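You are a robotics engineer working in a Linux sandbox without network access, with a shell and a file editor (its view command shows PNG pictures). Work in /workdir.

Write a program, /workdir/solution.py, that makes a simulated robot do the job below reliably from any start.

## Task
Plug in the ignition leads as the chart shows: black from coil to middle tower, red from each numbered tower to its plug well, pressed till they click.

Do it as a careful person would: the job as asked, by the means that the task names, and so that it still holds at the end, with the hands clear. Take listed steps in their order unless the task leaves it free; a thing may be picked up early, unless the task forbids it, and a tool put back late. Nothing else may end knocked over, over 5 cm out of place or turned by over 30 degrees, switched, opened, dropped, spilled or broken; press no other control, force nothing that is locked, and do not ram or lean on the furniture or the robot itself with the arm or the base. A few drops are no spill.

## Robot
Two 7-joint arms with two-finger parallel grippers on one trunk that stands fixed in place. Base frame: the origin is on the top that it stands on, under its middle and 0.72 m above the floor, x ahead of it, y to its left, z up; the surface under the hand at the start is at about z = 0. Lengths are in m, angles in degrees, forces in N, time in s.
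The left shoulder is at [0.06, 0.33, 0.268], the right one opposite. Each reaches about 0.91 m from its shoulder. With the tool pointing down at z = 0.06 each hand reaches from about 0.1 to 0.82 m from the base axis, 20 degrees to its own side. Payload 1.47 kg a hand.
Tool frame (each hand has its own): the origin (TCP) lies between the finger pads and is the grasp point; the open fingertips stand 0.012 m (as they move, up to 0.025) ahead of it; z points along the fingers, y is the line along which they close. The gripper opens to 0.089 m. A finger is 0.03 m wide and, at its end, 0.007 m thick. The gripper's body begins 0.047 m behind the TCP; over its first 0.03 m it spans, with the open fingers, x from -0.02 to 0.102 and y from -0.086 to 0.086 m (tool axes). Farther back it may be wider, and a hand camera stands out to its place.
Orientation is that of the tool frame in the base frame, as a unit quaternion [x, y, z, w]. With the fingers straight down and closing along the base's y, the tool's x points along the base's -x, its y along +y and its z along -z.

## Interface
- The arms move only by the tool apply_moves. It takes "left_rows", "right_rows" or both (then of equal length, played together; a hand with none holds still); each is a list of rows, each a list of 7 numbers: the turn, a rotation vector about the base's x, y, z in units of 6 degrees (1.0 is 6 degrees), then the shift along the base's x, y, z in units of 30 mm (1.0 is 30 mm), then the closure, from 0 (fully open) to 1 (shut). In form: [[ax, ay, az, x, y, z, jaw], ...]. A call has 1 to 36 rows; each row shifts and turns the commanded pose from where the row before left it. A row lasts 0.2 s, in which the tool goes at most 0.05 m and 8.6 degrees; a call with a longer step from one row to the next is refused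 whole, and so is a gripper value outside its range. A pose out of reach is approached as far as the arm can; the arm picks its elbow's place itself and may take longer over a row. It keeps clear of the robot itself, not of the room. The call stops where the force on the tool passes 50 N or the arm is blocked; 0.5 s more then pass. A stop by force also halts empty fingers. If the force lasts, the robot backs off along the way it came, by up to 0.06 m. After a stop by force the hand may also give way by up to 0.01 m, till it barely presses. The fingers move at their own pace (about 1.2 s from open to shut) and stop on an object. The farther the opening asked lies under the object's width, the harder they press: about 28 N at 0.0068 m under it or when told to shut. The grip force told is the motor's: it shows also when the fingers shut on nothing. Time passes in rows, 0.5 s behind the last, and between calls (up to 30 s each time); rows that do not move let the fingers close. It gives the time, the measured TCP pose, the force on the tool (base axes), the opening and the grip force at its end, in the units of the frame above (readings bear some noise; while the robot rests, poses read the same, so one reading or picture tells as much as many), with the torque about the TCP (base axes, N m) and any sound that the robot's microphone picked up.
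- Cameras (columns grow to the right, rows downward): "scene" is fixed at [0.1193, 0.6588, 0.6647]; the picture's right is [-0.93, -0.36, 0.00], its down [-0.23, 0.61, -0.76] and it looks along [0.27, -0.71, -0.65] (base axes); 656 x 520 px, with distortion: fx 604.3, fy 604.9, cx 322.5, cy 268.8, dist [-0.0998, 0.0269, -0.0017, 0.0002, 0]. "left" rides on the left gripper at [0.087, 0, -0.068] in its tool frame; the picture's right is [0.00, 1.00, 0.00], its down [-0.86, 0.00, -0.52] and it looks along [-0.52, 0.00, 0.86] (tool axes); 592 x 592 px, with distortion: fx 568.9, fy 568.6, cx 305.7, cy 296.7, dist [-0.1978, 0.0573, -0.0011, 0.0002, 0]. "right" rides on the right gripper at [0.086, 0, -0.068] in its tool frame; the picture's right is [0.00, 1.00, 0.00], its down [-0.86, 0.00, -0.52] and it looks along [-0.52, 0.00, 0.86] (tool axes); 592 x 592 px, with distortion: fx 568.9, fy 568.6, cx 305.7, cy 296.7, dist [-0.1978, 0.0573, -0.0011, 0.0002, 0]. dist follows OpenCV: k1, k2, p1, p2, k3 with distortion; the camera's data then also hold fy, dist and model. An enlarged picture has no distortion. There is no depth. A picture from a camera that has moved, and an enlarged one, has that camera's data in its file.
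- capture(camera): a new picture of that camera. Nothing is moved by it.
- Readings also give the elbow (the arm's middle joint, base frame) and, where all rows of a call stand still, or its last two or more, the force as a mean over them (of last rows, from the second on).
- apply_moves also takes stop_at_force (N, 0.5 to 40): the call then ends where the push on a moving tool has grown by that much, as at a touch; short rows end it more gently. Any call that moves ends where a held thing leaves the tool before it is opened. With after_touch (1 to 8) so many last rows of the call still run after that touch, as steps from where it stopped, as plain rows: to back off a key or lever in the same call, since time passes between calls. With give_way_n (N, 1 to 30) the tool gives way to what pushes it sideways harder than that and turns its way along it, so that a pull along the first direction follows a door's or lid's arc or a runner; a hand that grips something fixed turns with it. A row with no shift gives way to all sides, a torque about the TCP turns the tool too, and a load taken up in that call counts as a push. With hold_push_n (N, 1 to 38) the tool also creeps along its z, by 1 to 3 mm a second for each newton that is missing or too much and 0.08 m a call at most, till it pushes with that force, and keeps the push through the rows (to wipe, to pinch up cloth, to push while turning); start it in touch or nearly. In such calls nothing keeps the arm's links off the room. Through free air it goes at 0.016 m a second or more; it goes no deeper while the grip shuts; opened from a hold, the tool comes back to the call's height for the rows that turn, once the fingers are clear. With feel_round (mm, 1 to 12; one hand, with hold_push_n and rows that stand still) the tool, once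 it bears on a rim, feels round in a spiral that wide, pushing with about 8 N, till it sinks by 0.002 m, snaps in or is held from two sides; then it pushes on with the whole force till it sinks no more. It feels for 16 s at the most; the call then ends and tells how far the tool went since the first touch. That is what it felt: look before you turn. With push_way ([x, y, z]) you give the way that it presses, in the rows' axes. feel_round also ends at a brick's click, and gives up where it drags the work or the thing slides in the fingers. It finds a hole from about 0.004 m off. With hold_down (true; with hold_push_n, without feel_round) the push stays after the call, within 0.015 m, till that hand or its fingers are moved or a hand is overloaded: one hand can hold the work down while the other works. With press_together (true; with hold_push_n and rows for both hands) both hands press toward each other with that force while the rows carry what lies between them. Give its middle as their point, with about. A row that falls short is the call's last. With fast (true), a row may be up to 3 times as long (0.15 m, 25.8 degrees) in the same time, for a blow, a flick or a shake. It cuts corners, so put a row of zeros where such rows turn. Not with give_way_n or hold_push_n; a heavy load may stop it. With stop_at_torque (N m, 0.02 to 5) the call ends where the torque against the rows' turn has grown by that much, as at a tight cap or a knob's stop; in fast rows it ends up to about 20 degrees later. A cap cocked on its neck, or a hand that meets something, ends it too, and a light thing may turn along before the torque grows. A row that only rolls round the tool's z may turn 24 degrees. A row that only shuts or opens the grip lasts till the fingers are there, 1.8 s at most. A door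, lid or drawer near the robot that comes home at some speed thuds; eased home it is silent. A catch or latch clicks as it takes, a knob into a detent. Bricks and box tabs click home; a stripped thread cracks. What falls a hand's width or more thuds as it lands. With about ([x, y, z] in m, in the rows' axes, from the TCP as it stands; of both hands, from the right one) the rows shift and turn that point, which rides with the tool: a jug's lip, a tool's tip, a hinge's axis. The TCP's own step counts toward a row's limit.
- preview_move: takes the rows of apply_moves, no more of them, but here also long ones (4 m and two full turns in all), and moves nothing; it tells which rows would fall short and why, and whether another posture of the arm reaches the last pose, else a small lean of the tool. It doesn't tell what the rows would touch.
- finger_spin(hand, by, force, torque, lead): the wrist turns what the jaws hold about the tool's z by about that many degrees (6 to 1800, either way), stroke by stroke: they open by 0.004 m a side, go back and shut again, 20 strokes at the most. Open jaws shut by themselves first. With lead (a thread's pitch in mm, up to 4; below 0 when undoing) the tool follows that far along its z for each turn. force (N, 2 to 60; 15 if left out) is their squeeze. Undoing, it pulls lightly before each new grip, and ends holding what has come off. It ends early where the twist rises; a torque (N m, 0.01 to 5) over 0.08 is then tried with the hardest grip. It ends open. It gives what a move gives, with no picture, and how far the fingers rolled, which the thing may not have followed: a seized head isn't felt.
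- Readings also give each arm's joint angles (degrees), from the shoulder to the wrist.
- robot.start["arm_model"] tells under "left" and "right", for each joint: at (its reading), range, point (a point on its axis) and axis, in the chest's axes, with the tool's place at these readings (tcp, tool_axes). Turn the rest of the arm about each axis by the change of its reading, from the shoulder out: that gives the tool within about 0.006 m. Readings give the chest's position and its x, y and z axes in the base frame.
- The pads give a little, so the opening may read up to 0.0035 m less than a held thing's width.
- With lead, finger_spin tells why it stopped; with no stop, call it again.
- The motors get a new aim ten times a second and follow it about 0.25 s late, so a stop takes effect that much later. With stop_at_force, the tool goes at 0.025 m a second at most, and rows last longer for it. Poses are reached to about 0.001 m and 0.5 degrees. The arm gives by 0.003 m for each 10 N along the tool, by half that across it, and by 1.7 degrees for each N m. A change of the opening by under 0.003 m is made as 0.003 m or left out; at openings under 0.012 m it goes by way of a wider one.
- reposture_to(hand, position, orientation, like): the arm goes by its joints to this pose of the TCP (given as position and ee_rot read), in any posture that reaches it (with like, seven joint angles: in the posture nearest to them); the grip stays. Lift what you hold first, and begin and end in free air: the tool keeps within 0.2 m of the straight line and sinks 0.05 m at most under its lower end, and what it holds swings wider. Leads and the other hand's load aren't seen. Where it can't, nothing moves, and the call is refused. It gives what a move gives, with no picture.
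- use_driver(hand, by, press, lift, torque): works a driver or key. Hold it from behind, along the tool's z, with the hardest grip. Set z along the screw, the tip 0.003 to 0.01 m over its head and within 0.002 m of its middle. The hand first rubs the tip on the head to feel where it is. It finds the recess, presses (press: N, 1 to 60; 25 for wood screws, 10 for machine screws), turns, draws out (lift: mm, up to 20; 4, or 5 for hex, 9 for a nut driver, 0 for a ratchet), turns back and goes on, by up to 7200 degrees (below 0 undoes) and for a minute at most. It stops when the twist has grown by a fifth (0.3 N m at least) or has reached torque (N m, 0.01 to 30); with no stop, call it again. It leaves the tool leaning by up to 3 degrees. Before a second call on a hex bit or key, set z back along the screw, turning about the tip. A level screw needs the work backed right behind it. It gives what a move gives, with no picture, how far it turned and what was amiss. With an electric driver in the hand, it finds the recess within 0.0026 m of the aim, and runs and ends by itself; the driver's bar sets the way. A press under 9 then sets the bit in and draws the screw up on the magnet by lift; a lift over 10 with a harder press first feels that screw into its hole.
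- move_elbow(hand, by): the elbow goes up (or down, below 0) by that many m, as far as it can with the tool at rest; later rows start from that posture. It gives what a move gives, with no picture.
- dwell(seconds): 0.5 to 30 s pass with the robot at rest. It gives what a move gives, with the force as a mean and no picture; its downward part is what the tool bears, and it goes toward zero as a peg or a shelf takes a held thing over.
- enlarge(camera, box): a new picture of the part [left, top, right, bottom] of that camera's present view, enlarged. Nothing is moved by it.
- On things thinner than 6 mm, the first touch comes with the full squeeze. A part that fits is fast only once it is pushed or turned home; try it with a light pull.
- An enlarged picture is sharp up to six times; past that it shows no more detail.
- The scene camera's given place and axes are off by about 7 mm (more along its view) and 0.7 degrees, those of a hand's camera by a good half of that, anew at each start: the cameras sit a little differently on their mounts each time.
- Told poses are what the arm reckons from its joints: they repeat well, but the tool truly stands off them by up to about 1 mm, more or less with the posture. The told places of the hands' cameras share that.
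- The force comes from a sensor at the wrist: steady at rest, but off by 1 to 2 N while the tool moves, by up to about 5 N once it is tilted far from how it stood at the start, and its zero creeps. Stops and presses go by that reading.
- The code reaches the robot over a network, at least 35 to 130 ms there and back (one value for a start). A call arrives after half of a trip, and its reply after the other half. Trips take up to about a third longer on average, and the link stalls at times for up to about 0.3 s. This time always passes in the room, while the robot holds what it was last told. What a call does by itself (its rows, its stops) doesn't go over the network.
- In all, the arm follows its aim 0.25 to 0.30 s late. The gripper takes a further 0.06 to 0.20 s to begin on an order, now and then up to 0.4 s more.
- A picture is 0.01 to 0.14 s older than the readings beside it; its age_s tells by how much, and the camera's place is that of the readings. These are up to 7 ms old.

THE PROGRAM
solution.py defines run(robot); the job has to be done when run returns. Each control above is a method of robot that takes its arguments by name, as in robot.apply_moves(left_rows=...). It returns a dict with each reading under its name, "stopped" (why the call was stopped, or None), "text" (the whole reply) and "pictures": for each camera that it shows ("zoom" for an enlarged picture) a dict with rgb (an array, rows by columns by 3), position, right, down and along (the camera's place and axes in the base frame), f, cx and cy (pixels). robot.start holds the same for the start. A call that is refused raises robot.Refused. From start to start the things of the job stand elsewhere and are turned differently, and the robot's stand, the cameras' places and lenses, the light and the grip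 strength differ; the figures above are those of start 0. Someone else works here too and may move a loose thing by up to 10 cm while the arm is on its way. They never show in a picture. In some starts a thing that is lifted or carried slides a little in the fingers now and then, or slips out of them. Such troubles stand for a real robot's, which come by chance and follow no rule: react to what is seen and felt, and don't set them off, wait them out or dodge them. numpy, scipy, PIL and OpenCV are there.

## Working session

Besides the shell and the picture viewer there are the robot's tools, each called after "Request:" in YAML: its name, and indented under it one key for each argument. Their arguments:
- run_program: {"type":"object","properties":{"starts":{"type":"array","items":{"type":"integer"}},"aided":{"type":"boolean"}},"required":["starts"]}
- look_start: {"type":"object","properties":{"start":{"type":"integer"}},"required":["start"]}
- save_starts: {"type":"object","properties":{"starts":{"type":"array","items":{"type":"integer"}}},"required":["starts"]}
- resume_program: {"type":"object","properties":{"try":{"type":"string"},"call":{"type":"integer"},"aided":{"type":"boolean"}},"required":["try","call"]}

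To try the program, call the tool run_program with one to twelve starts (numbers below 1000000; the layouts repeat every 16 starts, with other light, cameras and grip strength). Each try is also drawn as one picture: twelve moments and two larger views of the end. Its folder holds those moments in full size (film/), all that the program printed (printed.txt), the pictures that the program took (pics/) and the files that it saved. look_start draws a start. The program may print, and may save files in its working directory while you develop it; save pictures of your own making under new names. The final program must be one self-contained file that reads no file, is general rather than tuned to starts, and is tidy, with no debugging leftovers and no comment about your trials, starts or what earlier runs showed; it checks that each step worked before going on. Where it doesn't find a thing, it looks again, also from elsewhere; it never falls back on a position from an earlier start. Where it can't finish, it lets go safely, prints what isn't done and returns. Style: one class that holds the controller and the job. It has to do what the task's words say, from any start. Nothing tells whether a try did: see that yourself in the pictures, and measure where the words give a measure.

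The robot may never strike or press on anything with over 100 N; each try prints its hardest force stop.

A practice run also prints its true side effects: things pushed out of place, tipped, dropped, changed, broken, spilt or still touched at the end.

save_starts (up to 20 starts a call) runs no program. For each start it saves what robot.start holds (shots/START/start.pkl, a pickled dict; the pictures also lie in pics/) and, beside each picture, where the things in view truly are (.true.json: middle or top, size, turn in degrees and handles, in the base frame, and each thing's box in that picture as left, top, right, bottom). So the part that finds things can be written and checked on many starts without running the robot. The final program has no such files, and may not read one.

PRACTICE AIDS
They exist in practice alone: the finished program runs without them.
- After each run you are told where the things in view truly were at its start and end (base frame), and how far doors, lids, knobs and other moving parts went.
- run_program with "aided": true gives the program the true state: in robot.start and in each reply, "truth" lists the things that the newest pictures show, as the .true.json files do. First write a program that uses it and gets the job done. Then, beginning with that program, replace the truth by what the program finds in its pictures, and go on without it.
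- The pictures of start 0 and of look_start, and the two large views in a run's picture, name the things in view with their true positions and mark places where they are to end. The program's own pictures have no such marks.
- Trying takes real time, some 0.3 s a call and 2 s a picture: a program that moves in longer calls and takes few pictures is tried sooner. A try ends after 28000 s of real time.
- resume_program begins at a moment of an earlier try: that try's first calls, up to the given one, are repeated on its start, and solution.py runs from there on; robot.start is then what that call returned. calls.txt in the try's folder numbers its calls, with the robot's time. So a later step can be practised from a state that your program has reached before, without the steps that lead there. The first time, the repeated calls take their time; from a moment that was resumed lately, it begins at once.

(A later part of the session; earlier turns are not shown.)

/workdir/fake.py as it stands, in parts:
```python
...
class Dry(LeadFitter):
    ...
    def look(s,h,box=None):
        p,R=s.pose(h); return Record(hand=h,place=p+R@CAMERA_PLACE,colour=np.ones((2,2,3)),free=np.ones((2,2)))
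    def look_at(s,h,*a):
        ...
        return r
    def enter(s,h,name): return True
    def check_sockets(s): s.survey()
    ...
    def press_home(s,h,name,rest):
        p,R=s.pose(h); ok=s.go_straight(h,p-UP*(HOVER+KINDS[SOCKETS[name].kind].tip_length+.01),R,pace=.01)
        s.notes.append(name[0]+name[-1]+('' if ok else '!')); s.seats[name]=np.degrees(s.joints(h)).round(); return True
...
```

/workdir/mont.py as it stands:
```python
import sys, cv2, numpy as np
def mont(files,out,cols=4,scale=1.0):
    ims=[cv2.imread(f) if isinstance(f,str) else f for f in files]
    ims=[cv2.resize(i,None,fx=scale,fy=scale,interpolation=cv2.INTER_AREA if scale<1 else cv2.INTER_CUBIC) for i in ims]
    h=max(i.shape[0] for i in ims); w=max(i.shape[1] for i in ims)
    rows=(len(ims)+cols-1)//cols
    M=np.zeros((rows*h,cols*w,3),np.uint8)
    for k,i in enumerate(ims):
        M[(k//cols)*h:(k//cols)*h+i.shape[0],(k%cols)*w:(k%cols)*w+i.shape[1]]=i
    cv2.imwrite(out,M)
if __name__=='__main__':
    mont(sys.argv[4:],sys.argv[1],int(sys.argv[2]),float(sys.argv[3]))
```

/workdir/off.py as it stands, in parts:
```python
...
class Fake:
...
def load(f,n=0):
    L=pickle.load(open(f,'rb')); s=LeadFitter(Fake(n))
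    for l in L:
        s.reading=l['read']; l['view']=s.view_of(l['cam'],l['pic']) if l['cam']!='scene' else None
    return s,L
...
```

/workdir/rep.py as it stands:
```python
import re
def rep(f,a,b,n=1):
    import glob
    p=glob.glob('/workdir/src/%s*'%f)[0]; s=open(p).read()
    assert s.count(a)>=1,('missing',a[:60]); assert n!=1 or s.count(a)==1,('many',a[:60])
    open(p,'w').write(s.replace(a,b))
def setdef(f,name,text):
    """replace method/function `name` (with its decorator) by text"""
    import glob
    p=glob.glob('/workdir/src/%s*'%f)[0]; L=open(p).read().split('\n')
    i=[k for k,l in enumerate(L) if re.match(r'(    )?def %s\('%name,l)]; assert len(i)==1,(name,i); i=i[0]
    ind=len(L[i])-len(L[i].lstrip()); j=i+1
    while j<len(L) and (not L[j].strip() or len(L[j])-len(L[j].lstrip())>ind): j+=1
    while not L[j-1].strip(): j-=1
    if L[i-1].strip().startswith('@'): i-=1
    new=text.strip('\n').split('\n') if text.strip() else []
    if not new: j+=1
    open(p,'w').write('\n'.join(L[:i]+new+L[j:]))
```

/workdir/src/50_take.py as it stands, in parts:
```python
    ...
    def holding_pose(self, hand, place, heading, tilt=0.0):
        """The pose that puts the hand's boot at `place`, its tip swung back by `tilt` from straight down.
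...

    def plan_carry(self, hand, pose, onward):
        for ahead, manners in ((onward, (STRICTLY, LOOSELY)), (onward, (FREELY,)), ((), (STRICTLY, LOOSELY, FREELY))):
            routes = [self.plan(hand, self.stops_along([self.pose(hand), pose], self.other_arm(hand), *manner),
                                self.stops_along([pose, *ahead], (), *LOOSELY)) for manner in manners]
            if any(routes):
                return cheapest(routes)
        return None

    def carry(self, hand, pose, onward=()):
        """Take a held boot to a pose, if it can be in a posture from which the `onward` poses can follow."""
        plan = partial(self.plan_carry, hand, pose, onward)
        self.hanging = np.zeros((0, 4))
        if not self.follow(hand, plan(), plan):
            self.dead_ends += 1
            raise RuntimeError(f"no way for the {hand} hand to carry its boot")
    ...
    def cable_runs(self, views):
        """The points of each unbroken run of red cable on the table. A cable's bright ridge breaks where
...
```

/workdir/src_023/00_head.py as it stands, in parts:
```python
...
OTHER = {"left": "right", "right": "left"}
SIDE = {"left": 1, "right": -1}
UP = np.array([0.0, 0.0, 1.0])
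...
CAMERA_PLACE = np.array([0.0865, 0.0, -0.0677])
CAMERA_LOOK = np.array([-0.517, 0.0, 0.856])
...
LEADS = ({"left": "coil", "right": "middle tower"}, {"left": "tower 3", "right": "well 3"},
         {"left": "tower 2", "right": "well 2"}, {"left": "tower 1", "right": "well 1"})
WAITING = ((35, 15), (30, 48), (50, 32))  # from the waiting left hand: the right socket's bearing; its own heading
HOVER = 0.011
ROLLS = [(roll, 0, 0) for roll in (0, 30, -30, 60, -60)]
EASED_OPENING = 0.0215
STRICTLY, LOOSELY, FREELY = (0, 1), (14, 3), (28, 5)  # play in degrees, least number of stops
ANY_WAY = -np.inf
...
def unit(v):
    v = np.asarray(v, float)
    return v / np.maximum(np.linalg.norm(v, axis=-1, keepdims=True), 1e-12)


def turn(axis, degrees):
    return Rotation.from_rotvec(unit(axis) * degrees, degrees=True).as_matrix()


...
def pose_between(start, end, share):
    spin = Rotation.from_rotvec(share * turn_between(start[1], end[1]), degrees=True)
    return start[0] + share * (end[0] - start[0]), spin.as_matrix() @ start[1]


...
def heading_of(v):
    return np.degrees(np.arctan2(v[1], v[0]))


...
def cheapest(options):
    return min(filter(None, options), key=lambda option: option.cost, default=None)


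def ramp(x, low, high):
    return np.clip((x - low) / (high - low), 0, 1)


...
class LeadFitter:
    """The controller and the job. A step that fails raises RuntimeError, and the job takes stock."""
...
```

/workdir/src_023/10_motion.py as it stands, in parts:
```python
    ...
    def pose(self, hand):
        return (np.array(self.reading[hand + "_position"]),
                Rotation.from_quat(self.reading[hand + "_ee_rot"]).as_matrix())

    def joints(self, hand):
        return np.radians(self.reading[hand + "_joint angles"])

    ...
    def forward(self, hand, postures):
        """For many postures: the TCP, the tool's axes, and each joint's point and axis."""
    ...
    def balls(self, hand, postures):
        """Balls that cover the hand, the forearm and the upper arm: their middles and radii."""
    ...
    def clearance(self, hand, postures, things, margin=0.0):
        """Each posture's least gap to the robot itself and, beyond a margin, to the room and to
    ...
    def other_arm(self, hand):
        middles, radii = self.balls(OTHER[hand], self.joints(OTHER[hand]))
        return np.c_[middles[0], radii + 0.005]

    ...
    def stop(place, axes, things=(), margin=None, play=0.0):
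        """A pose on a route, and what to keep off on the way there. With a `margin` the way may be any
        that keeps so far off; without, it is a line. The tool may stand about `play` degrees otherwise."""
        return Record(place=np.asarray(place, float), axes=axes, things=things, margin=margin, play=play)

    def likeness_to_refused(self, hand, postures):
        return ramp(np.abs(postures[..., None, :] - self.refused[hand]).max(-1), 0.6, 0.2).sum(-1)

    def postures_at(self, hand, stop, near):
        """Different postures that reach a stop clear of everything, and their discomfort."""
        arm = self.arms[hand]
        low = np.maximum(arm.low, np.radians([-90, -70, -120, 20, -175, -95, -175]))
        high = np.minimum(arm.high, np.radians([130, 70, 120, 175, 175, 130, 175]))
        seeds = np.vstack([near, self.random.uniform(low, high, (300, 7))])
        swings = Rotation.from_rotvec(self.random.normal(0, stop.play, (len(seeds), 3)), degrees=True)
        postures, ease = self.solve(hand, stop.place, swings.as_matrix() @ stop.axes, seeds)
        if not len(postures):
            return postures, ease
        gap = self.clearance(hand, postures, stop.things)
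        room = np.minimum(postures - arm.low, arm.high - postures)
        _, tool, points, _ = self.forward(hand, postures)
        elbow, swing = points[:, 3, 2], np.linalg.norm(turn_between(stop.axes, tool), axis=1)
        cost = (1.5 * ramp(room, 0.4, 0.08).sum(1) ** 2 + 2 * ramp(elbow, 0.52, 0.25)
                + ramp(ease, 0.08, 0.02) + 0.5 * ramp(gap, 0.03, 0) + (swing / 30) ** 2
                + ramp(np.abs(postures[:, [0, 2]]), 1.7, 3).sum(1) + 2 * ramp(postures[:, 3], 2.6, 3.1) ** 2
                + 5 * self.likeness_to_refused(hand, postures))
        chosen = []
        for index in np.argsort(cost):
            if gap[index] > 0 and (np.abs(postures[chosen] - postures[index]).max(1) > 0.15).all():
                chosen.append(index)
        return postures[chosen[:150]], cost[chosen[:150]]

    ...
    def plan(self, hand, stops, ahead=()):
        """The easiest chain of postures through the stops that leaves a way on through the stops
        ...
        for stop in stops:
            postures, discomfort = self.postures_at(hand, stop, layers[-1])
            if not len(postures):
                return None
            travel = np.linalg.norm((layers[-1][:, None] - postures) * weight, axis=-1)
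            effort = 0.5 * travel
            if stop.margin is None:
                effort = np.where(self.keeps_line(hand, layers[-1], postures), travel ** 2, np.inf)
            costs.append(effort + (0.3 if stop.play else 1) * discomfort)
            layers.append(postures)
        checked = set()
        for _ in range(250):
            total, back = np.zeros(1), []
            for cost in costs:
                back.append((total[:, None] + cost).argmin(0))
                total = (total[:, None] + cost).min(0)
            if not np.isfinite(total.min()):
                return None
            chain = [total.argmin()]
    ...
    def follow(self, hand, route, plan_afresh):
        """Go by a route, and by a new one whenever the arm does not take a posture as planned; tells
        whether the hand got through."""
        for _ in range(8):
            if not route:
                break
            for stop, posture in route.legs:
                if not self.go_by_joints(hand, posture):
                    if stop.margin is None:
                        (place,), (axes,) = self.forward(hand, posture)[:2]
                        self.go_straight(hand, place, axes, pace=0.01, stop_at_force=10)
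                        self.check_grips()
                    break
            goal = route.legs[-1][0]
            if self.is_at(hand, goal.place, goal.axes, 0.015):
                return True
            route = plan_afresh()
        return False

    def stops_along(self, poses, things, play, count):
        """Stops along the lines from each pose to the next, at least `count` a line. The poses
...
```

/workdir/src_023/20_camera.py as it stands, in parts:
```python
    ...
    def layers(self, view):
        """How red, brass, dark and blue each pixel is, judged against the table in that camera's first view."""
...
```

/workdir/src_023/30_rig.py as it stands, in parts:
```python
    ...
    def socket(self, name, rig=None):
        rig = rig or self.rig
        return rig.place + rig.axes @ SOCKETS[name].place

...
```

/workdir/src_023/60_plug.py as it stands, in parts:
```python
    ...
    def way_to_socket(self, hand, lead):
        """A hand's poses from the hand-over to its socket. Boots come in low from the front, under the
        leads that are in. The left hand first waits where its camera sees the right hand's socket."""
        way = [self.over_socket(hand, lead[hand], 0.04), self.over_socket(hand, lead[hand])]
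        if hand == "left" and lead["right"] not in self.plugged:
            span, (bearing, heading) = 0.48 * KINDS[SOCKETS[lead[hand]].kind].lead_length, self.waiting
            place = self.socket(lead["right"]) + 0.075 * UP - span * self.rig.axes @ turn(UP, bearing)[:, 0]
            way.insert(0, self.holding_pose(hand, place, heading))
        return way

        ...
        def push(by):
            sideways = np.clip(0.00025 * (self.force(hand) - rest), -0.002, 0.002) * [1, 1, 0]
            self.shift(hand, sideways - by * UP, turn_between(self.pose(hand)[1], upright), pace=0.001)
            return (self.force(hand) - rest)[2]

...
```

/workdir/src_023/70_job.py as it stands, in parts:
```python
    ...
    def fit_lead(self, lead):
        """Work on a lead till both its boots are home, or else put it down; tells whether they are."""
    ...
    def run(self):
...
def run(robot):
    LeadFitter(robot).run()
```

```bash
cd /workdir && cat > t_ref3.py <<'E'
from off import *
import re
s=LeadFitter(Fake(0)); D=[]
for f in sorted(glob.glob('runs/0[12]*/log.txt')):
    if f[5:8]<'015': continue
    for l in open(f):
        if 'REFUSED reposture' in l: D.append((l.split()[4],[float(x) for x in re.search(r'\[(.*?)\]',l)[1].split()],1,f[5:-8]))
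        elif '. repos' in l: D.append((l.split()[4],[float(x) for x in re.findall(r'\[(.*?)\]',l)[2].split()],0,f[5:-8]))
D=[d for d in D if d[1][3]>157]; print(len(D),sum(d[2] for d in D)); print(s.arms['right'].points[:4]*100, np.degrees(s.arms['right'].low), np.degrees(s.arms['right'].high))
F={}
for h,q,r,_ in D:
    tcp,tool,P,A=[x[0] for x in s.forward(h,np.radians(q))]; m,rad=s.balls(h,np.radians(q)); m=m[0]
    T={'base':P[0],'sh':P[1],'up25':P[1]+.25*(P[3]-P[1]),'up50':P[1]+.5*(P[3]-P[1]),'col':P[1]-[0,0,.1],'sh+':P[1]+.05*A[1],'sh-':P[1]-.05*A[1]}
    for i in range(10,18):
        for k,t in T.items(): F.setdefault((i,k),[]).append(np.linalg.norm(m[i]-t))
    for sg in(1,-1):
        for k,t in T.items(): F.setdefault(('w%d'%sg,k),[]).append(np.linalg.norm(P[5]+sg*.05*A[5]-t))
    F.setdefault('q4',[]).append(-q[3]); F.setdefault('gap',[]).append(s.clearance(h,np.radians(q)[None],())[0])
y=np.array([d[2] for d in D]); out=[]
for k,v in F.items():
    v=np.array(v); o=np.argsort(v); c=np.cumsum(np.where(y[o],1,-.4)); i=c.argmax(); out.append((c[i],k,v[o][i],y[o][:i+1].sum(),i+1))
for o in sorted(out,key=lambda o:-o[0])[:10]: print(o)
print([o for o in out if o[1] in('gap','q4')])
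for d in D:
    if d[2]: print(d[0][0],np.array(d[1]).astype(int),d[3],end=' | ')
E
python3 t_ref3.py; grep -n "def clearance" -A16 src/10_motion.py | sed -n 5,12p
```

```text
946 72
[[  5.99 -32.99  26.8 ]
 [  5.99 -32.99  26.8 ]
 [  0.76 -38.29  55.14]
 [  4.78 -35.18  56.47]] [-175. -116. -175.   -3. -175.  -95. -175.] [175. 118. 175. 175. 175. 140. 175.]
(np.float64(38.400000000000034), (17, 'col'), np.float64(0.2619376125424664), np.int64(48), np.int64(72))
(np.float64(32.400000000000055), (16, 'col'), np.float64(0.2516545257005663), np.int64(50), np.int64(94))
(np.float64(22.800000000000004), ('w-1', 'sh+'), np.float64(0.12569170321089923), np.int64(24), np.int64(27))
(np.float64(22.400000000000006), (17, 'sh+'), np.float64(0.15948007667274122), np.int64(26), np.int64(35))
(np.float64(22.000000000000007), (16, 'sh+'), np.float64(0.16823476633238468), np.int64(26), np.int64(36))
(np.float64(18.400000000000006), (17, 'sh-'), np.float64(0.15612932182308298), np.int64(20), np.int64(24))
(np.float64(18.000000000000007), (16, 'sh-'), np.float64(0.16452796166589223), np.int64(20), np.int64(25))
(np.float64(17.200000000000003), ('w1', 'col'), np.float64(0.20273157612961448), np.int64(20), np.int64(27))
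(np.float64(16.199999999999996), 'gap', np.float64(0.022401139402944456), np.int64(19), np.int64(26))
(np.float64(10.999999999999995), ('w1', 'sh-'), np.float64(0.13508251873219307), np.int64(17), np.int64(32))
[(np.float64(5.800000000000001), 'q4', np.float64(-172.0), np.int64(7), np.int64(10)), (np.float64(16.199999999999996), 'gap', np.float64(0.022401139402944456), np.int64(19), np.int64(26))]
l [ -9 -45  70 165 121  22  98] 015_start15 | r [  6 -61  36 174  74  47 107] 015_start18 | r [-20 -86  52 173  89  81 103] 015_start18 | r [ -5 -53  64 168 104  26 117] 015_start27 | r [  2 -68  50 172  71  39 148] 015_start30 | r [ -4 -58  54 166  86  43 116] 015_start30 | l [  0 -60  76 176  99  18 152] 015_start32 | l [ 27 -40  16 176  95  13 103] 015_start32 | l [  7 -43  55 172 106  11 115] 015_start32 | r [  6 -55  78 173  24  69 116] 015_start7 | r [ -1 -45  62 168 123  22  83] 015_start7 | r [-10 -41  26 176  90  45  66] 015_start8 | r [  8 -59  55 167  83  38 125] 015_start8 | l [  1 -41  58 166 131  27  83] 017_start10 | l [ -31  -42  100  160   57   14 -154] 017_start25 | l [ -31  -41  100  160   55   13 -152] 017_start25 | r [-14 -45  82 164 122   9 119] 017_start7 | l [  58  -24  -38  159 -142    6  -54] 017_start8 | r [  9 -59  55 168  83  38 126] 017_start8 | r [ -6 -44  70 168 127  15  99] 019_start0 | l [ -4 -37  80 168 101  -6 147] 019_start0 | r [ -5 -50  68 167 154  13  79] 019_start1 | r [-21 -43  85 160 122   6 119] 019_start1 | r [-20 -77  91 167 111  36 147] 019_start1 | r [ 41   2  28 160  75 -38 155] 019_start1 | l [ -9 -55  91 160 167  -4  78] 019_start6 | l [ 11 -61 102 170 153  -2 124] 019_start6 | l [ 10 -60  97 169 162  -2 109] 019_start6 | l [ 11 -61 103 170 153  -2 125] 019_start6 | l [ 10 -59  92 168 170  -3  96] 019_start6 | l [ 10 -59  92 168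 170  -3  96] 019_start6 | l [ 11 -60 101 170 157  -2 119] 019_start6 | l [ 11 -61 103 170 152  -2 125] 019_start6 | r [-14 -44  81 164 123   8 117] 019_start7 | l [  78  -24  -43  163  -70    3 -102] 019_start7 | l [ -31  -42  100  160   58   14 -154] 019_start9 | l [ -6 -40  66 164 125  17  91] 020_start15 | l [ 41 -21  -2 161 -97  20 -31] 020_start16 | l [ -5 -40  81 169  97  -3 153] 020_start16 | l [ 27 -11  46 169  84 -32 155] 020_start16 | l [ -5 -38  80 168 100  -5 149] 020_start16 | l [   5  -51   54  170 -104    4  -29] 020_start22 | r [-14 -49  83 165 120  12 122] 020_start23 | r [ 20 -20  53 169  87 -25 141] 020_start23 | r [ -2 -42  53 169 103  23 114] 020_start23 | r [-16 -59  90 162 107  19 146] 020_start23 | r [-12 -52  83 162 132  14  97] 020_start23 | r [-21  16  93 162  74 -51 149] 020_start23 | r [  7 -59  55 167  84  39 124] 020_start24 | l [  4 -52  66 169 139   6  90] 020_start31 | r [  4 -56  51 168  83  40 117] 020_start31 | r [  12  -25   21  162 -103   -3  -78] 021_start102 | r [-14 -42  80 163 127   6 110] 021_start103 | r [ 29 -35  16 168 133   8  55] 021_start103 | l [ -31  -37   98  161   47   10 -146] 021_start105 | r [ -1 -46  56 167 101  23 109] 021_start107 | l [  30  -28  -18  165 -138    4  -51] 021_start108 | r [ -5 -42  68 167 126  14  97] 021_start112 | l [ -4 -38  80 169  95  -4 154] 021_start112 | l [ 53 -19  13 168  95 -23 109] 021_start112 | l [  7 -36  53 168 123   4 108] 021_start112 | l [  8 -39  47 170 138  11  55] 021_start112 | r [  7 -59  55 167  84  39 125] 022_start200 | l [ -30  -43   99  160   57   15 -154] 022_start201 | l [ -5 -62  93 166 102  11 141] 022_start207 | r [ -7 -46  83 170 109   4 143] 022_start210 | r [ -7 -44  82 169 111   3 140] 022_start210 | r [-17 -61  53 170  79  53 135] 022_start210 | r [ -7 -47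  83 170 108   5 144] 022_start210 | r [ -1 -44  54 169  84  14 131] 022_start213 | r [  8 -58  55 167  83  38 125] 022_start216 | l [ -30  -43  100  160   58   14 -154] 022_start217 | 109-        gaps = [self.room_distance(middles) - radii - margin]
110-        for side in HANDS:
111-            offset = middles[:, :-4] - self.arms[side].points[0]
112-            offset[..., 2] = np.maximum(offset[..., 2], 0)
113-            gaps.append(np.linalg.norm(offset, axis=-1) - 0.064 - radii[:-4])
114-        gaps.append(np.linalg.norm(middles[:, -6:-2] - middles[:, 11:12], axis=-1) - 0.075)
115-        if len(things):
116-            square = ((middles ** 2).sum(-1)[..., None] - 2 * middles @ things[:, :3].T
```

```bash
cd /workdir && cat > t_ref4.py <<'E'
from off import *
import re
s=LeadFitter(Fake(0)); D=[]
for f in sorted(glob.glob('runs/0[12]*/log.txt')):
    if f[5:8]<'015': continue
    for l in open(f):
        if 'REFUSED reposture' in l: D.append((l.split()[4],[float(x) for x in re.search(r'\[(.*?)\]',l)[1].split()],1,f[5:-8]))
        elif '. repos' in l: D.append((l.split()[4],[float(x) for x in re.findall(r'\[(.*?)\]',l)[2].split()],0,f[5:-8]))
y=np.array([d[2] for d in D]); Q=np.radians([d[1] for d in D]); tcp,tool,P,A=s.forward('left',Q); m,rad=s.balls('left',Q); base=P[0,0]
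out=[]
for i in (15,16,17,18,19):
  for z in (0,.05,.1,.15,.2,.25,.3):
    for b in (-.05,0,.05):
      for c in (-.05,0,.05):
        v=np.linalg.norm(m[:,i]+b*A[:,5]+c*np.cross(A[:,4],A[:,5])-base+z*UP,axis=1); o=np.argsort(v); cs=np.cumsum(np.where(y[o],1,-.4)); k=cs.argmax(); out.append((round(cs[k],1),i,z,b,c,round(v[o][k],3),y[o][:k+1].sum(),k+1))
for o in sorted(out,key=lambda o:-o[0])[:8]: print(*o)
print()
for o in sorted([o for o in out if o[3]==o[4]==0],key=lambda o:-o[0])[:5]: print(*o)
im=np.full((900,900,3),255,np.uint8)
for r in(0,1):
  for w in (P[:,5]-base)[y==r]: cv2.circle(im,(int(np.hypot(*w[:2])*2000),int(600-w[2]*2000)),2+2*r,(0,0,255) if r else (160,160,160),-1)
cv2.line(im,(0,600),(900,600),(0,0,0)); cv2.line(im,(400,0),(400,900),(0,0,0)); cv2.imwrite('v/a.png',im)
for z in(.1,.15,.2):
  v=np.linalg.norm(P[:,5]-base+z*UP,axis=1); e=np.arange(.18,.4,.01); print(z,' '.join('%.2f:%d/%d'%(a,r,n) for a,r,n in zip(e,np.histogram(v[y==1],e)[0],np.histogram(v[y==0],e)[0]) if r+n))
E
python3 t_ref4.py
```

```text
56.4 18 0.3 0.05 0 0.455 62 76
56.0 18 0.2 0.05 0 0.361 62 77
56.0 18 0.25 0.05 0 0.408 62 77
55.4 19 0.2 0.05 0 0.418 67 96
53.4 18 0.15 0.05 0 0.315 61 80
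53.4 19 0.15 0.05 0 0.374 67 101
52.6 19 0.25 0.05 0 0.467 69 110
51.8 17 0.15 0.05 0 0.27 63 91

51.0 19 0.1 0 0 0.356 69 114
50.6 19 0.15 0 0 0.4 67 108
50.2 18 0.15 0 0 0.348 61 88
48.8 18 0.3 0 0 0.489 66 109
47.4 18 0.1 0 0 0.3 55 74
0.1 0.18:2/0 0.19:3/0 0.20:2/0 0.21:10/3 0.22:6/4 0.23:2/9 0.24:17/24 0.25:15/56 0.26:10/79 0.27:2/128 0.28:5/167 0.29:3/197 0.30:2/251 0.31:5/289 0.32:3/332 0.33:2/361 0.34:3/374 0.35:3/316 0.36:3/362 0.37:4/377 0.38:7/345 0.39:10/365
0.15 0.20:2/0 0.21:2/0 0.22:2/0 0.23:4/0 0.24:6/3 0.25:6/3 0.26:8/7 0.27:14/16 0.28:10/41 0.29:8/74 0.30:8/118 0.31:4/157 0.32:4/204 0.33:4/224 0.34:3/259 0.35:3/299 0.36:2/367 0.37:5/352 0.38:3/315 0.39:1/325
0.2 0.23:3/0 0.24:1/0 0.25:1/0 0.26:3/0 0.27:8/1 0.28:4/4 0.29:8/5 0.30:9/10 0.31:12/22 0.32:7/50 0.33:7/74 0.34:10/155 0.35:7/181 0.36:2/215 0.37:3/233 0.38:2/265 0.39:4/301
```

```bash
cd /workdir && sleep 570; tail -n +15 g0.txt | grep -E '<|~|FAIL'; wc -l g0.txt
```

```text
         ~~~~^^^^
    ok=super().take(h,b,*a); s.notes.append('%s%s'%(h[0].upper() if b.place[2]<.03 else h[0],'' if ok else '!'))
  File "/workdir/fake2.py", line 33, in <module>
             ~~~~~~~~~~~~^^^^^^^^^^^^^^^^^^^^^^^
33 g0.txt
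```

```bash
cd /workdir && sed -i 's/return Record(hand=h,place=p+R@CAMERA_PLACE,/return Record(hand=h,tip_weight=.3,place=p+R@CAMERA_PLACE,/; s/    def enter(s,h,name): return True/    def enter(s,h,name): s.shift(h,-(HOVER+.005)*UP,pace=.004)/; s/p-UP\*(HOVER+KINDS\[SOCKETS\[name\].kind\].tip_length+.01)/p-UP*(KINDS[SOCKETS[name].kind].tip_length)/' fake.py && python3 fake2.py 'range(36)' > g0.txt 2>&1; cat g0.txt
```

```text
Still running in the background as job /tmp/bash_jobs.1000/ba48c9641e06 (pid 8816).
```

```bash
cd /workdir && cat g0.txt
```

```text
0 ok [426. -11.] -101 <the right hand did not get down to the b> L r mr cl R l w3 t3 L r w2 t2 L r w1 ~t1 58s
1 ok [416.  66.] -98 L r mr cl L r w3 t3 L r w2 t2 R l w1 t1 63s
2 ok [396. -42.] -80 R l mr cl R l w3 t3 R l ~~w2 t2 tw-4 L r w1 t1 51s
3 ok [ 382. -160.] -80 tw-18 R l mr cl L r w3 t3 R l w2 t2 R l w1 t1 75s
4 ok [450. -14.] -75 R l mr cl R l w3 t3 L r w2 t2 R l w1 t1 51s
5 ok [ 439. -106.] -88 R l mr cl R l w3 t3 L r w2 t2 L r w1 t1 62s
6 ok [418. 142.] -92 tw-4 R l mr cl R l w3 t3 L r w2 t2 L r w1 t1 76s
7 ok [425.  24.] -81 R l mr cl L r w3 t3 R l w2 t2 L r w1 t1 52s
8 ok [ 401. -107.] -94 L r mr cl L r w3 t3 L r w2! t2 tw4 R l w1 t1 53s
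9 ok [445.  19.] -86 R l mr cl L r w3 t3 L r w2 t2 R l w1 t1 50s
10 ok [451. -58.] -79 L r mr cl L r w3 t3 L r w2 t2 L r w1 t1 48s
11 ok [385. 109.] -86 L r mr cl R l w3 t3 L r w2 t2 tw-4 L r w1 t1 55s
12 ok [395.  84.] -97 L r mr cl R l w3 t3 L r w2 t2 L r w1 t1 58s
13 ok [ 444. -160.] -80 R l mr cl L r w3 t3 R l w2 t2 R l w1 t1 64s
14 ok [441. -78.] -83 R l mr cl R l w3 t3 R l w2 t2 L r w1 t1 60s
15 ok [430.  63.] -93 R l mr cl R l w3 t3 L r w2 t2 L r w1 t1 59s
16 ok [420.  50.] -100 R l mr cl R l w3 t3 L r w2 t2 R l w1 t1 53s
17 ok [443.  27.] -87 R l mr cl L r w3 t3 L r w2 t2 tw4 R l w1 t1 52s
18 ok [407. -90.] -95 L r mr cl R l w3 t3 L r w2 t2 L r w1 t1 57s
```

```bash
cd /workdir && tail -n +20 g0.txt | grep -E '<|~|FAIL|!'; cat > t_226.py <<'E'
import json,numpy as np
from off import *
for n in ('214_right','216_right','228_left','233_left','235_left','273_zoom','274_zoom'):
    j=json.load(open('runs/023_start226/pics/%s.json'%n)); R=np.array([j['right'],j['down'],j['along']]).T
    C=np.array([[0,1,0],np.cross(CAMERA_LOOK,(0,1,0)),CAMERA_LOOK]).T; T=R@C.T; print(n,(np.array(j['position'])-T@CAMERA_PLACE)*1000,'z',T[:,2],'y',T[:,1])
E
python3 t_226.py; python3 - <<'E'
import cv2
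from mont import mont
ims=[cv2.resize(cv2.imread('/workdir/runs/023_start226/'+f),(592,592)) for f in('pics/228_left.png','pics/233_left.png','film/09_423s.png')]
mont(ims,'/workdir/v/a.png',3,.8)
E
```

```text
19 ok [409.  80.] -95 L r mr cl L r ~w3 ~t3 R l w2 t2 L r w1 t1 61s
23 ok [431.  17.] -99 <the right hand did not get down to the b> L r mr cl R l w3 t3 L r w2 t2 L r w1 t1 55s
25 FAIL [388.  -0.] -96 L r mr cl R l <NW right> <NW right> <NW right> <NW right> <NW right> <NW right> <NW right> <NW right> LAY BACK L r w3 t3 R l w2! t2 <no boot of the lead lies where a hand ca> <no boot of the lead lies where a hand ca> <no boot of the lead lies where a hand ca> <no boot of the lead lies where a hand  70s
26 ok [ 414. -160.] -101 tw10 L r mr cl L r w3 t3 R l w2! t2 tw4 R l w1 t1 53s
29 FAIL [379.   4.] -88 R l mr cl R l w3 t3 L r w2 t2 tw-4 L r <NW left> <NW left> <NW left> <NW left> <NW left> <NW left> <NW left> <NW left> LAY BACK <no boot of the lead lies where a hand ca> <no boot of the lead lies where a hand ca> <no boot of the lead lies where a hand ca> <no boot of the lead lies where a hand ca>  103s
30 ok [394.  59.] -100 R l mr cl R l w3 t3 R l w2 t2 ~R l w1 t1 51s
214_right [ 243.4  -187.64   78.36] z [-0.01 -0.71 -0.7 ] y [-1.    0.02  0.  ]
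216_right [ 243.99 -186.55   56.71] z [ 0.   -0.7  -0.71] y [-1.    0.01 -0.01]
228_left [324.65 157.01 283.09] z [-0.2  -0.16 -0.97] y [ 0.64 -0.77 -0.  ]
233_left [271.69 171.2  214.96] z [ 0.04 -0.42 -0.91] y [ 1.   -0.01  0.05]
235_left [276.68 151.16 209.35] z [ 0.   -0.43 -0.9 ] y [1. 0. 0.]
273_zoom [ 381.35 -152.79  130.34] z [ 0.7   0.12 -0.7 ] y [-0.16  0.99  0.  ]
274_zoom [292.86  27.63 166.52] z [ 0.52 -0.47 -0.71] y [0.67 0.74 0.  ]
```

View /workdir/v/a.png

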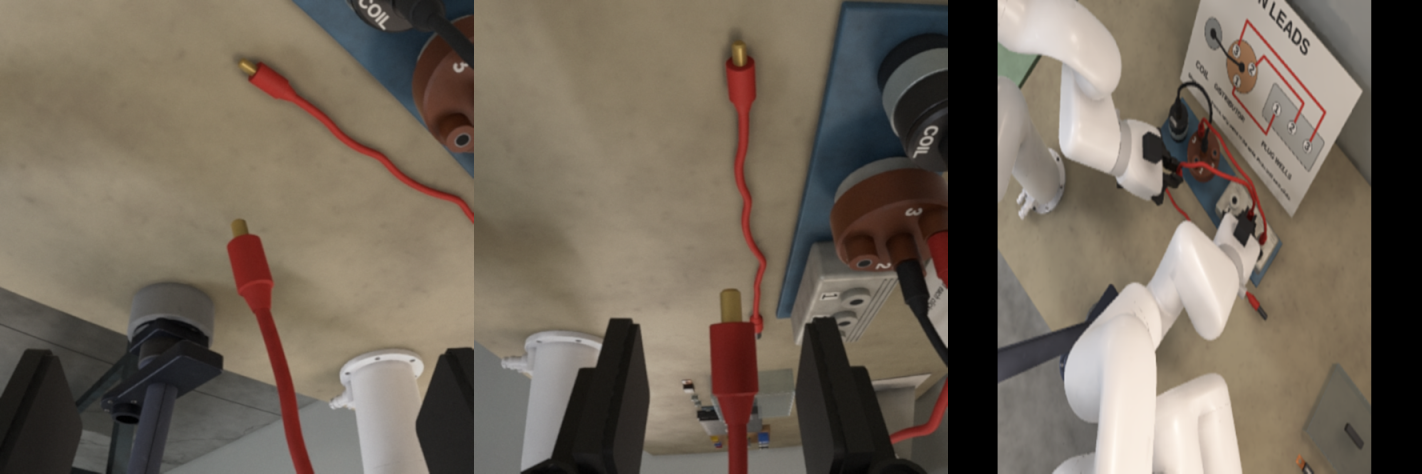

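```bash
cd /workdir && cat > t_nw.py <<'E'
from fake2 import *
class Stop(Exception): pass
def d(p):
    z=p[1][:,2]; y=p[1][:,1]; hd=heading_of(np.cross(y,UP)); return '%s h%.0f l%.0f'%((p[0]*1000).round(),hd,np.degrees(np.arctan2(z@turn(UP,hd)[:,0],-z[2])))
def carry(s,h,pose,onward=()):
    try: LeadFitter.carry(s,h,pose,onward)
    except RuntimeError:
        T=s.other_arm(h); print('NW',h,len(s.plugged),'from',d(s.pose(h)),np.degrees(s.joints(h)).round(),'to',d(pose),'other',d(s.pose(OTHER[h])),np.degrees(s.joints(OTHER[h])).round(),
          len(s.postures_at(h,s.stop(*pose,T),s.joints(h))[0]),len(s.postures_at(h,s.stop(*pose),s.joints(h))[0]),'alone',bool(s.plan(h,s.stops_along([s.pose(h),pose],(),*FREELY))),s.waiting,list(s.heading.values())[-2:],flush=True)
        if s.dead_ends>4: raise Stop
        raise
Dry2.carry=carry
def f(k):
    s=make(k); o=io.StringIO()
    with contextlib.redirect_stdout(o):
        try: s.run()
        except Stop: pass
    return '== %d\n'%k+o.getvalue()
for o in Pool(2).imap(f,eval(sys.argv[1])): print(o)
E
python3 t_nw.py '[25,29]'
```

```text
== 25
NW right 2 from [ 304. -159.  248.] h71 l33 [ 13. -58.   6. 165.  37.  57. 110.] to [ 338. -205.  131.] h58 l45 other [277.  31. 165.] h-82 l45 [  7. -39.  39. 166.  92.  46.  73.] 38 29 alone False (35, 15) [65, 155]
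NW right 2 from [ 304. -159.  248.] h71 l33 [ 13. -58.   6. 165.  37.  57. 110.] to [ 310. -147.  131.] h-7 l45 other [283.  34. 165.] h-49 l45 [ 26. -31.  47. 162. 122.   3.  87.] 25 26 alone False (30, 48) [65, 90]
NW right 2 from [ 304. -159.  248.] h71 l33 [ 13. -58.   6. 165.  37.  57. 110.] to [ 319. -187.  131.] h33 l45 other [232.   1. 165.] h-65 l45 [ 52. -26.  25. 160. 127.   1.  66.] 5 5 alone False (50, 32) [65, 130]
NW right 2 from [ 304. -159.  248.] h71 l33 [ 13. -58.   6. 165.  37.  57. 110.] to [ 338. -205.  131.] h58 l45 other [277.  31. 165.] h-82 l45 [ 27. -32.  22. 166.  88.  33.  73.] 34 32 alone False (35, 15) [65, 155]
NW right 2 from [ 304. -159.  248.] h71 l33 [ 13. -58.   6. 165.  37.  57. 110.] to [ 310. -147.  131.] h-7 l45 other [283.  34. 165.] h-49 l45 [ 29. -28.  42. 160. 129.   0.  78.] 21 26 alone False (30, 48) [65, 90]

== 29
NW left 6 from [270. 115. 365.] h-88 l20 [ 60. -49. -16. 137.   1.  75. 139.] to [262. 120. 165.] h-73 l45 other [323. -63. 131.] h12 l45 [ -23.  -42.   74.  147. -140.  -14.   11.] 26 21 alone False (35, 15) [90, 100]
NW left 6 from [270. 115. 365.] h-88 l20 [ 60. -49. -16. 137.   1.  75. 139.] to [267. 123. 165.] h-40 l45 other [323. -42. 131.] h-8 l45 [ 32. -11.  33. 153. -64.  42. -55.] 8 6 alone False (30, 48) [90, 80]
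NW left 6 from [270. 115. 365.] h-88 l20 [ 60. -49. -16. 137.   1.  75. 139.] to [221.  83. 165.] h-56 l45 other [323. -63. 131.] h12 l45 [ 51. -19.   2. 163. -90.  27. -58.] 7 10 alone False (50, 32) [90, 100]
NW left 6 from [270. 115. 365.] h-88 l20 [ 60. -49. -16. 137.   1.  75. 139.] to [262. 120. 165.] h-73 l45 other [323. -42. 131.] h-8 l45 [ 59.  -9.   6. 152. -68.  46. -53.] 22 22 alone False (35, 15) [60, 80]
NW left 6 from [270. 115. 365.] h-88 l20 [ 60. -49. -16. 137.   1.  75. 139.] to [267. 123. 165.] h-40 l45 other [323. -63. 131.] h12 l45 [ 59. -20.  -6. 163. -91.  30. -58.] 7 7 alone False (30, 48) [60, 100]
```

```bash
cd /workdir && python3 - <<'E'
s=open('fake2.py').read()
s=s.replace("    def cable_runs(s,v): return []\n","""    def cable_runs(s,v): return []
    def find_rig(s): s.rig=copy.deepcopy(s.true_rig); s.first_rig=s.rig; s.rig_is_sure=True
    def watch(s,h,name): pass
    def check_sockets(s): pass
    def run(s): all(s.fit_lead(l) for l in LEADS)
""").replace("g.uniform(.375,.455)","g.uniform(.375,.455) if k<100 else g.uniform(.37,.405)")
s=s.replace("' '.join(s.notes).replace('~ ','~')[:300]","re.sub(r'tw-?\\d+ |[RL] [lr] |mr cl |w\\d t\\d ?','',' '.join(s.notes).replace('~ ','~'))[:200]").replace("import fake,io","import re,fake,io")
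open('fake2.py','w').write(s)
E
timeout 575 python3 fake2.py 'range(100,128)' > g1.txt 2>&1; cat g1.txt
```

```text
100 ok [399.  23.] -94  53s
101 ok [ 403. -160.] -81 ~~~~~~~~R!  150s
102 FAIL [376. 160.] -79 <NW left> <NW left> <NW left> <NW left> <NW left> <NW left> <NW left> <NW left> LAY BACK 42s
103 ok [ 381. -102.] -97 ~w2! t2  46s
104 ok [399.  45.] -96  49s
105 ok [392. 100.] -100  42s
106 FAIL [404.  26.] -99 <NW right> <NW right> <NW right> <NW right> <NW right> <NW right> <the boot did not go into the well 3> <the boot did not go into the well 3> LAY BACK 51s
107 ok [ 393. -151.] -88  51s
108 ok [400.   4.] -99 w1 ~~t1 42s
109 ok [389.  89.] -81 ~<NW left> <NW left> <NW left> <NW left> <NW left> <NW left> <NW left> ~ 91s
110 ok [403.  11.] -83  47s
111 FAIL [375. -67.] -88 <NW left> <NW left> <NW left> <NW left> <NW left> <NW left> <NW left> <NW left> LAY BACK 70s
112 ok [374.  75.] -80  50s
113 ok [372.  42.] -98  61s
114 ok [395.  17.] -90 <the left hand did not get down to the bo>  65s
115 ok [ 395. -157.] -87 <the right hand did not get down to the b>  59s
116 FAIL [376.   3.] -76 <NW left> <NW left> <NW left> <NW left> <NW left> <NW left> <NW left> <NW left> LAY BACK 63s
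117 ok [401.  73.] -86  60s
```

```bash
cd /workdir && python3 - <<'E'
s=open('t_nw.py').read()
s=s.replace("        if s.dead_ends>4: raise Stop\n","        pickle.dump((h,pose,onward,{k:v for k,v in s.reading.items() if k!='pictures'},{a:getattr(s,a) for a in('held','rig','first_rig','plugged','heading','waiting','arms')}),open('data/nw_%d_%d.pkl'%(s.k,s.dead_ends),'wb'))\n        if s.dead_ends>0: raise Stop\n").replace("s=make(k);","s=make(k); s.k=k;")
open('t_nw.py','w').write(s)
E
python3 t_nw.py '[25,29,102,106,109,111,116]' | cut -c1-260
```

```text
== 25

== 29
NW left 6 from [266. 117. 265.] h-81 l33 [ 48. -61. -15. 164.  10.  51. 132.] to [262. 120. 165.] h-73 l45 other [323. -63. 131.] h12 l45 [ -23.  -43.   74.  147. -138.  -14.    9.] 23 23 alone False (35, 15) [90, 100]

== 102
NW left 2 from [269. 113. 365.] h-80 l20 [ 54. -49. -11. 138.   3.  73. 145.] to [260. 159. 165.] h-65 l45 other [365. -38. 131.] h50 l45 [-22. -34.  74. 156. 123.  27.  78.] 11 13 alone False (35, 15) [65, 130]

== 106
NW right 2 from [ 307. -144.  248.] h68 l33 [  6. -58.  15. 164.  45.  58. 109.] to [ 345. -176.  131.] h55 l45 other [295.  63. 165.] h-85 l45 [ 20. -32.  17. 166.  80.  41.  70.] 37 29 alone False (35, 15) [65, 155]

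== 109
NW left 0 from [272. 218. 219.] h-72 l30 [-26. -74.  21. 169.  50.  86.  83.] to [273. 276. 196.] h-67 l45 other [358.  97. 145.] h68 l45 [-42. -27.  97. 138. 112.  29.  77.] 25 26 alone True (35, 15) [10, 150]

== 111
NW left 0 from [276. 117. 230.] h-81 l23 [ -62.  103.  130.  156.  -65.   97. -167.] to [282. 132. 196.] h-74 l45 other [346. -56. 145.] h61 l45 [-11. -35.  57. 162. 109.  37.  74.] 27 32 alone False (35, 15) [30, 150]

== 116
NW left 0 from [257. 138. 230.] h-69 l23 [ -69.  101.  135.  161.  -61.   94. -155.] to [242. 176. 196.] h-61 l45 other [345.   7. 145.] h74 l45 [-23. -28.  68. 153. 105.  41.  69.] 13 11 alone False (35, 15) [10, 150]
```

```bash
cd /workdir && cat > t_nw2.py <<'E'
from off import *
s=LeadFitter(Fake(0))
for f in sorted(glob.glob('data/nw_*.pkl')):
    h,pose,onward,s.reading,st=pickle.load(open(f,'rb'))
    for k,v in st.items(): setattr(s,k,v)
    now=s.pose(h); T=s.other_arm(h); mid=pose_between(now,pose,.5); o=[]
    def tr(name,stops): o.append('%s %d'%(name,sum(bool(s.plan(h,stops)) for _ in range(4))))
    tr('free',s.stops_along([now,pose],T,*FREELY)); tr('f9',s.stops_along([now,pose],T,28,9)); tr('f40',s.stops_along([now,pose],T,40,6)); tr('l9',s.stops_along([now,pose],T,14,9))
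    for nm,d in(('y',np.array([0,-SIDE[h],0])),('rad',unit((mid[0]-s.arms[h].points[0])*[1,1,0]))):
      for b in(.03,.06):
        S=s.stops_along([now,pose],T,20,6)
        for st,sh in zip(S,np.arange(1,len(S)+1)/len(S)): st.place=st.place+b*d*np.sin(np.pi*sh)
        tr('%s%.2f'%(nm,b),S)
    print(f,h,*o,sep=' | ')
E
python3 t_nw2.py
```

```text
data/nw_102_1.pkl | left | free 0 | f9 0 | f40 0 | l9 0 | y0.03 0 | y0.06 0 | rad0.03 0 | rad0.06 0
data/nw_106_1.pkl | right | free 0 | f9 0 | f40 1 | l9 0 | y0.03 0 | y0.06 2 | rad0.03 2 | rad0.06 4
data/nw_109_1.pkl | left | free 0 | f9 0 | f40 0 | l9 0 | y0.03 0 | y0.06 0 | rad0.03 0 | rad0.06 0
data/nw_111_1.pkl | left | free 0 | f9 0 | f40 0 | l9 0 | y0.03 0 | y0.06 0 | rad0.03 0 | rad0.06 0
data/nw_116_1.pkl | left | free 0 | f9 0 | f40 0 | l9 0 | y0.03 0 | y0.06 0 | rad0.03 0 | rad0.06 0
data/nw_29_1.pkl | left | free 0 | f9 0 | f40 0 | l9 0 | y0.03 0 | y0.06 0 | rad0.03 0 | rad0.06 0
```

```bash
cd /workdir && python3 - <<'E'
from rep import *
rep('00','''WAITING = ((35, 15), (30, 48), (50, 32))  # from the waiting left hand: the right socket's bearing; its own heading
''','''WAITING = ((35, 15), (50, 32), (30, 48))  # from the waiting left hand: the right socket's bearing; its own heading
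WAITING_DIP = 12  # degrees by which that hand looks down more steeply than with its boot upright
''')
rep('60','''            place = self.socket(lead["right"]) + 0.075 * UP - span * self.rig.axes @ turn(UP, bearing)[:, 0]
            way.insert(0, self.holding_pose(hand, place, heading))
''','''            offset = self.rig.axes @ turn(UP, bearing) @ turn((0, 1, 0), WAITING_DIP) @ (-span, 0, 0.075)
            way.insert(0, self.holding_pose(hand, self.socket(lead["right"]) + offset, heading, WAITING_DIP))
''')
setdef('50','plan_carry','''
    def plan_carry(self, hand, pose, onward):
        """A route along the line to a pose or, failing that, along a bow away from the shoulder."""
        line = [self.pose(hand), pose]
        middle, axes = pose_between(*line, 0.5)
        bow = [line[0], (middle + 0.06 * unit((middle - self.arms[hand].points[0]) * [1, 1, 0]), axes), pose]
        for ahead in (onward, ()):
            for way, manners in ((line, (STRICTLY, LOOSELY)), (line, (FREELY,)), (bow, (LOOSELY, FREELY))):
                routes = [self.plan(hand, self.stops_along(way, self.other_arm(hand), *manner),
                                    self.stops_along([pose, *ahead], (), *LOOSELY)) for manner in manners]
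                if any(routes):
                    return cheapest(routes)
        return None
''')
rep('10','''        cost = (1.5 * ramp(room, 0.4, 0.08)''','''        fold = np.linalg.norm(self.balls(hand, postures)[0][:, -4] - arm.points[0] + 0.15 * UP, axis=1)
        cost = (1.5 * ramp(room, 0.4, 0.08)''')
rep('10','''+ 5 * self.likeness_to_refused(hand, postures))''','''+ 3 * ramp(fold, 0.365, 0.335) + 5 * self.likeness_to_refused(hand, postures))''')
rep('60','''        for _ in range(8):
            if force < 5:''','''        if clicked and force < limit:
            force = push(0.002)
        for _ in range(8):
            if force < 5:''')
E
python3 fake2.py '[29,102,106,109,111,116,101,25]+list(range(118,124))' > g2.txt 2>&1; cat g2.txt
```

```text
29 ok [379.   4.] -88 w3 ~t3  54s
102 FAIL [376. 160.] -79 ~~~~~~~~<NW left> <NW left> <NW left> ~~w3 <NW left> <NW left> <NW left> <NW left> <NW left> LAY ~ 77s
106 ok [404.  26.] -99  69s
109 ok [389.  89.] -81  59s
111 ok [375. -67.] -88 mr <NW left> <NW left> cl  83s
116 FAIL [376.   3.] -76 <NW left> <NW left> mr <NW left> <NW left> <NW left> <NW left> <NW left> <NW left> LAY 64s
101 ok [ 403. -160.] -81 ~~~~~~~~R! <NW left>  166s
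25 ok [388.  -0.] -96 ~ 53s
118 ok [403.  39.] -95  64s
119 ok [403. 144.] -80  61s
120 ok [400.  74.] -95  66s
121 ok [392. -46.] -79 <the right hand did not get down to the b>  64s
122 ok [399. -38.] -92 <NW left> mr <NW left> cl w1! ~t1 85s
123 ok [394. -29.] -96 <the left hand did not get down to the bo>  59s
```

```bash
cd /workdir && rm data/nw_*; sed -i 's/if s.dead_ends>0: raise Stop/if s.dead_ends>2: raise Stop/' t_nw.py && python3 t_nw.py '[122,102,111,116]' | cut -c1-260
```

```text
== 122
NW left 0 from [300. 123. 246.] h-85 l17 [ -50.  104.  133.  146.  -65.  109. -168.] to [330. 144. 228.] h-77 l33 other [370. -25. 145.] h58 l45 [-24. -34.  71. 155. 114.  35.  78.] 44 46 alone False (35, 15) [30, 150]
NW left 1 from [301. 121. 228.] h-60 l33 [ -82.   96.  126.  165.  -70.   75. -156.] to [398. 181. 147.] h-82 l45 other [ 300. -450.  300.] h110 l10 [-64. -39.  23. 135.  18.  92.  22.] 65 58 alone False (50, 32) [10, 170]

== 102
NW left 2 from [276. 136. 224.] h-67 l32 [ 13. -65.  17. 170.  45.  56. 117.] to [277. 139. 207.] h-65 l33 other [337. -78. 163.] h71 l38 [ -5. -38.  44. 163.  84.  42.  82.] 32 26 alone True (35, 15) [65, 130]
NW left 2 from [276. 136. 224.] h-67 l32 [ 13. -65.  17. 170.  45.  56. 117.] to [247. 102. 207.] h-48 l33 other [388. -49. 131.] h75 l45 [ -6. -10.  39. 152.  94.  34.  57.] 21 21 alone False (50, 32) [65, 155]
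NW left 2 from [276. 136. 224.] h-67 l32 [ 13. -65.  17. 170.  45.  56. 117.] to [283. 144. 207.] h-32 l33 other [345.  -3. 131.] h10 l45 [ 26.  24.  56. 141.  87. -59. 144.] 22 21 alone False (30, 48) [65, 90]

== 111
NW left 1 from [295. 110. 228.] h-74 l33 [ -81.   95.  123.  162.  -65.   72. -170.] to [341. 144. 147.] h-59 l45 other [ 300. -450.  300.] h110 l10 [-30. -35.  -2. 135.   5.  88.  38.] 35 37 alone False (35, 15) [30, 150]
NW left 1 from [295. 110. 228.] h-74 l33 [ -81.   95.  123.  162.  -65.   72. -170.] to [361. 151. 147.] h-79 l45 other [ 300. -450.  300.] h110 l10 [-30. -35.  -2. 135.   5.  88.  38.] 62 59 alone False (35, 15) [10, 150]

== 116
NW left 0 from [265. 129. 246.] h-69 l17 [ -67.   88.  136.  154.  -55.   92. -156.] to [259. 158. 228.] h-61 l33 other [345.   7. 145.] h74 l45 [-16. -22.  63. 152. 104.  35.  67.] 28 28 alone False (35, 15) [10, 150]
NW left 0 from [265. 129. 246.] h-69 l17 [ -67.   88.  136.  154.  -55.   92. -156.] to [238. 128. 228.] h-44 l33 other [365.   4. 145.] h94 l45 [-21.  -7.  57. 144.  79.  43.  58.] 23 21 alone False (50, 32) [10, 170]
NW left 1 from [262. 161. 229.] h-28 l33 [ -54.  113.  147.  170.  -73.  117. -107.] to [281. 175. 147.] h-16 l45 other [ 300. -450.  300.] h110 l10 [ 69. -41. -65. 115. 153. -87. -96.] 6 5 alone False (30, 48) [60, 110]
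```

```bash
cd /workdir && python3 - <<'E'
from rep import *
rep('10','''        """Different postures that reach a stop clear of everything, and their discomfort."""
        arm = self.arms[hand]
''','''        """Different postures that reach a stop clear of everything, the easiest first, and their discomfort."""
        arm, near = self.arms[hand], np.atleast_2d(near)
''')
rep('10','''        seeds = np.vstack([near, self.random.uniform(low, high, (300, 7))])
''','''        around = self.random.choice(near, 120) + self.random.normal(0, 0.3, (120, 7))
        seeds = np.vstack([near, around, self.random.uniform(low, high, (250, 7))])
''')
rep('10','return postures[chosen[:150]], cost[chosen[:150]]','return postures[chosen], cost[chosen]')
rep('10','''            costs.append(effort + (0.3 if stop.play else 1) * discomfort)
            layers.append(postures)
''','''            reached = np.flatnonzero(np.isfinite(effort).any(0))[:150]
            if not len(reached):
                return None
            costs.append((effort + (0.3 if stop.play else 1) * discomfort)[:, reached])
            layers.append(postures[reached])
''')
s=open('fake2.py').read()
s=s.replace("    T=new.axes@","    if k>=200: n=new.axes[:,1]; new.place[0]=(g.uniform(.385,.405)-new.place[1]*n[1])/n[0]\n    T=new.axes@")
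open('fake2.py','w').write(s)
E
sed -i "s/ tr('f9'.*$/ tr('loose',s.stops_along([now,pose],T,*LOOSELY)); tr('f9',s.stops_along([now,pose],T,28,9))/; s/for b in(.03,.06)/for b in(.06,)/" t_nw2.py; time python3 t_nw2.py
```

```text
data/nw_102_1.pkl | left | free 4 | loose 4 | f9 4 | y0.06 4 | rad0.06 4
data/nw_102_2.pkl | left | free 0 | loose 0 | f9 0 | y0.06 0 | rad0.06 3
data/nw_102_3.pkl | left | free 0 | loose 0 | f9 0 | y0.06 0 | rad0.06 0
data/nw_111_1.pkl | left | free 0 | loose 0 | f9 3 | y0.06 4 | rad0.06 4
data/nw_111_2.pkl | left | free 0 | loose 0 | f9 3 | y0.06 4 | rad0.06 4
data/nw_116_1.pkl | left | free 0 | loose 0 | f9 0 | y0.06 0 | rad0.06 0
data/nw_116_2.pkl | left | free 0 | loose 0 | f9 0 | y0.06 0 | rad0.06 0
data/nw_116_3.pkl | left | free 0 | loose 0 | f9 0 | y0.06 0 | rad0.06 0
data/nw_122_1.pkl | left | free 0 | loose 0 | f9 1 | y0.06 2 | rad0.06 1
data/nw_122_2.pkl | left | free 0 | loose 2 | f9 3 | y0.06 4 | rad0.06 4
real	1m11.695s
user	1m11.461s
sys	0m0.368s
```

```bash
cd /workdir && sed -i 's/(0, 1), (14, 3), (28, 5)/(0, 1), (14, 3), (28, 8)/' src/00_head.py && python3 fake2.py '[102,111,122,101]+list(range(200,232))' > g3.txt 2>&1; cat g3.txt
```

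```text
Still running in the background as job /tmp/bash_jobs.1000/08e8df3f8995 (pid 9293).
```

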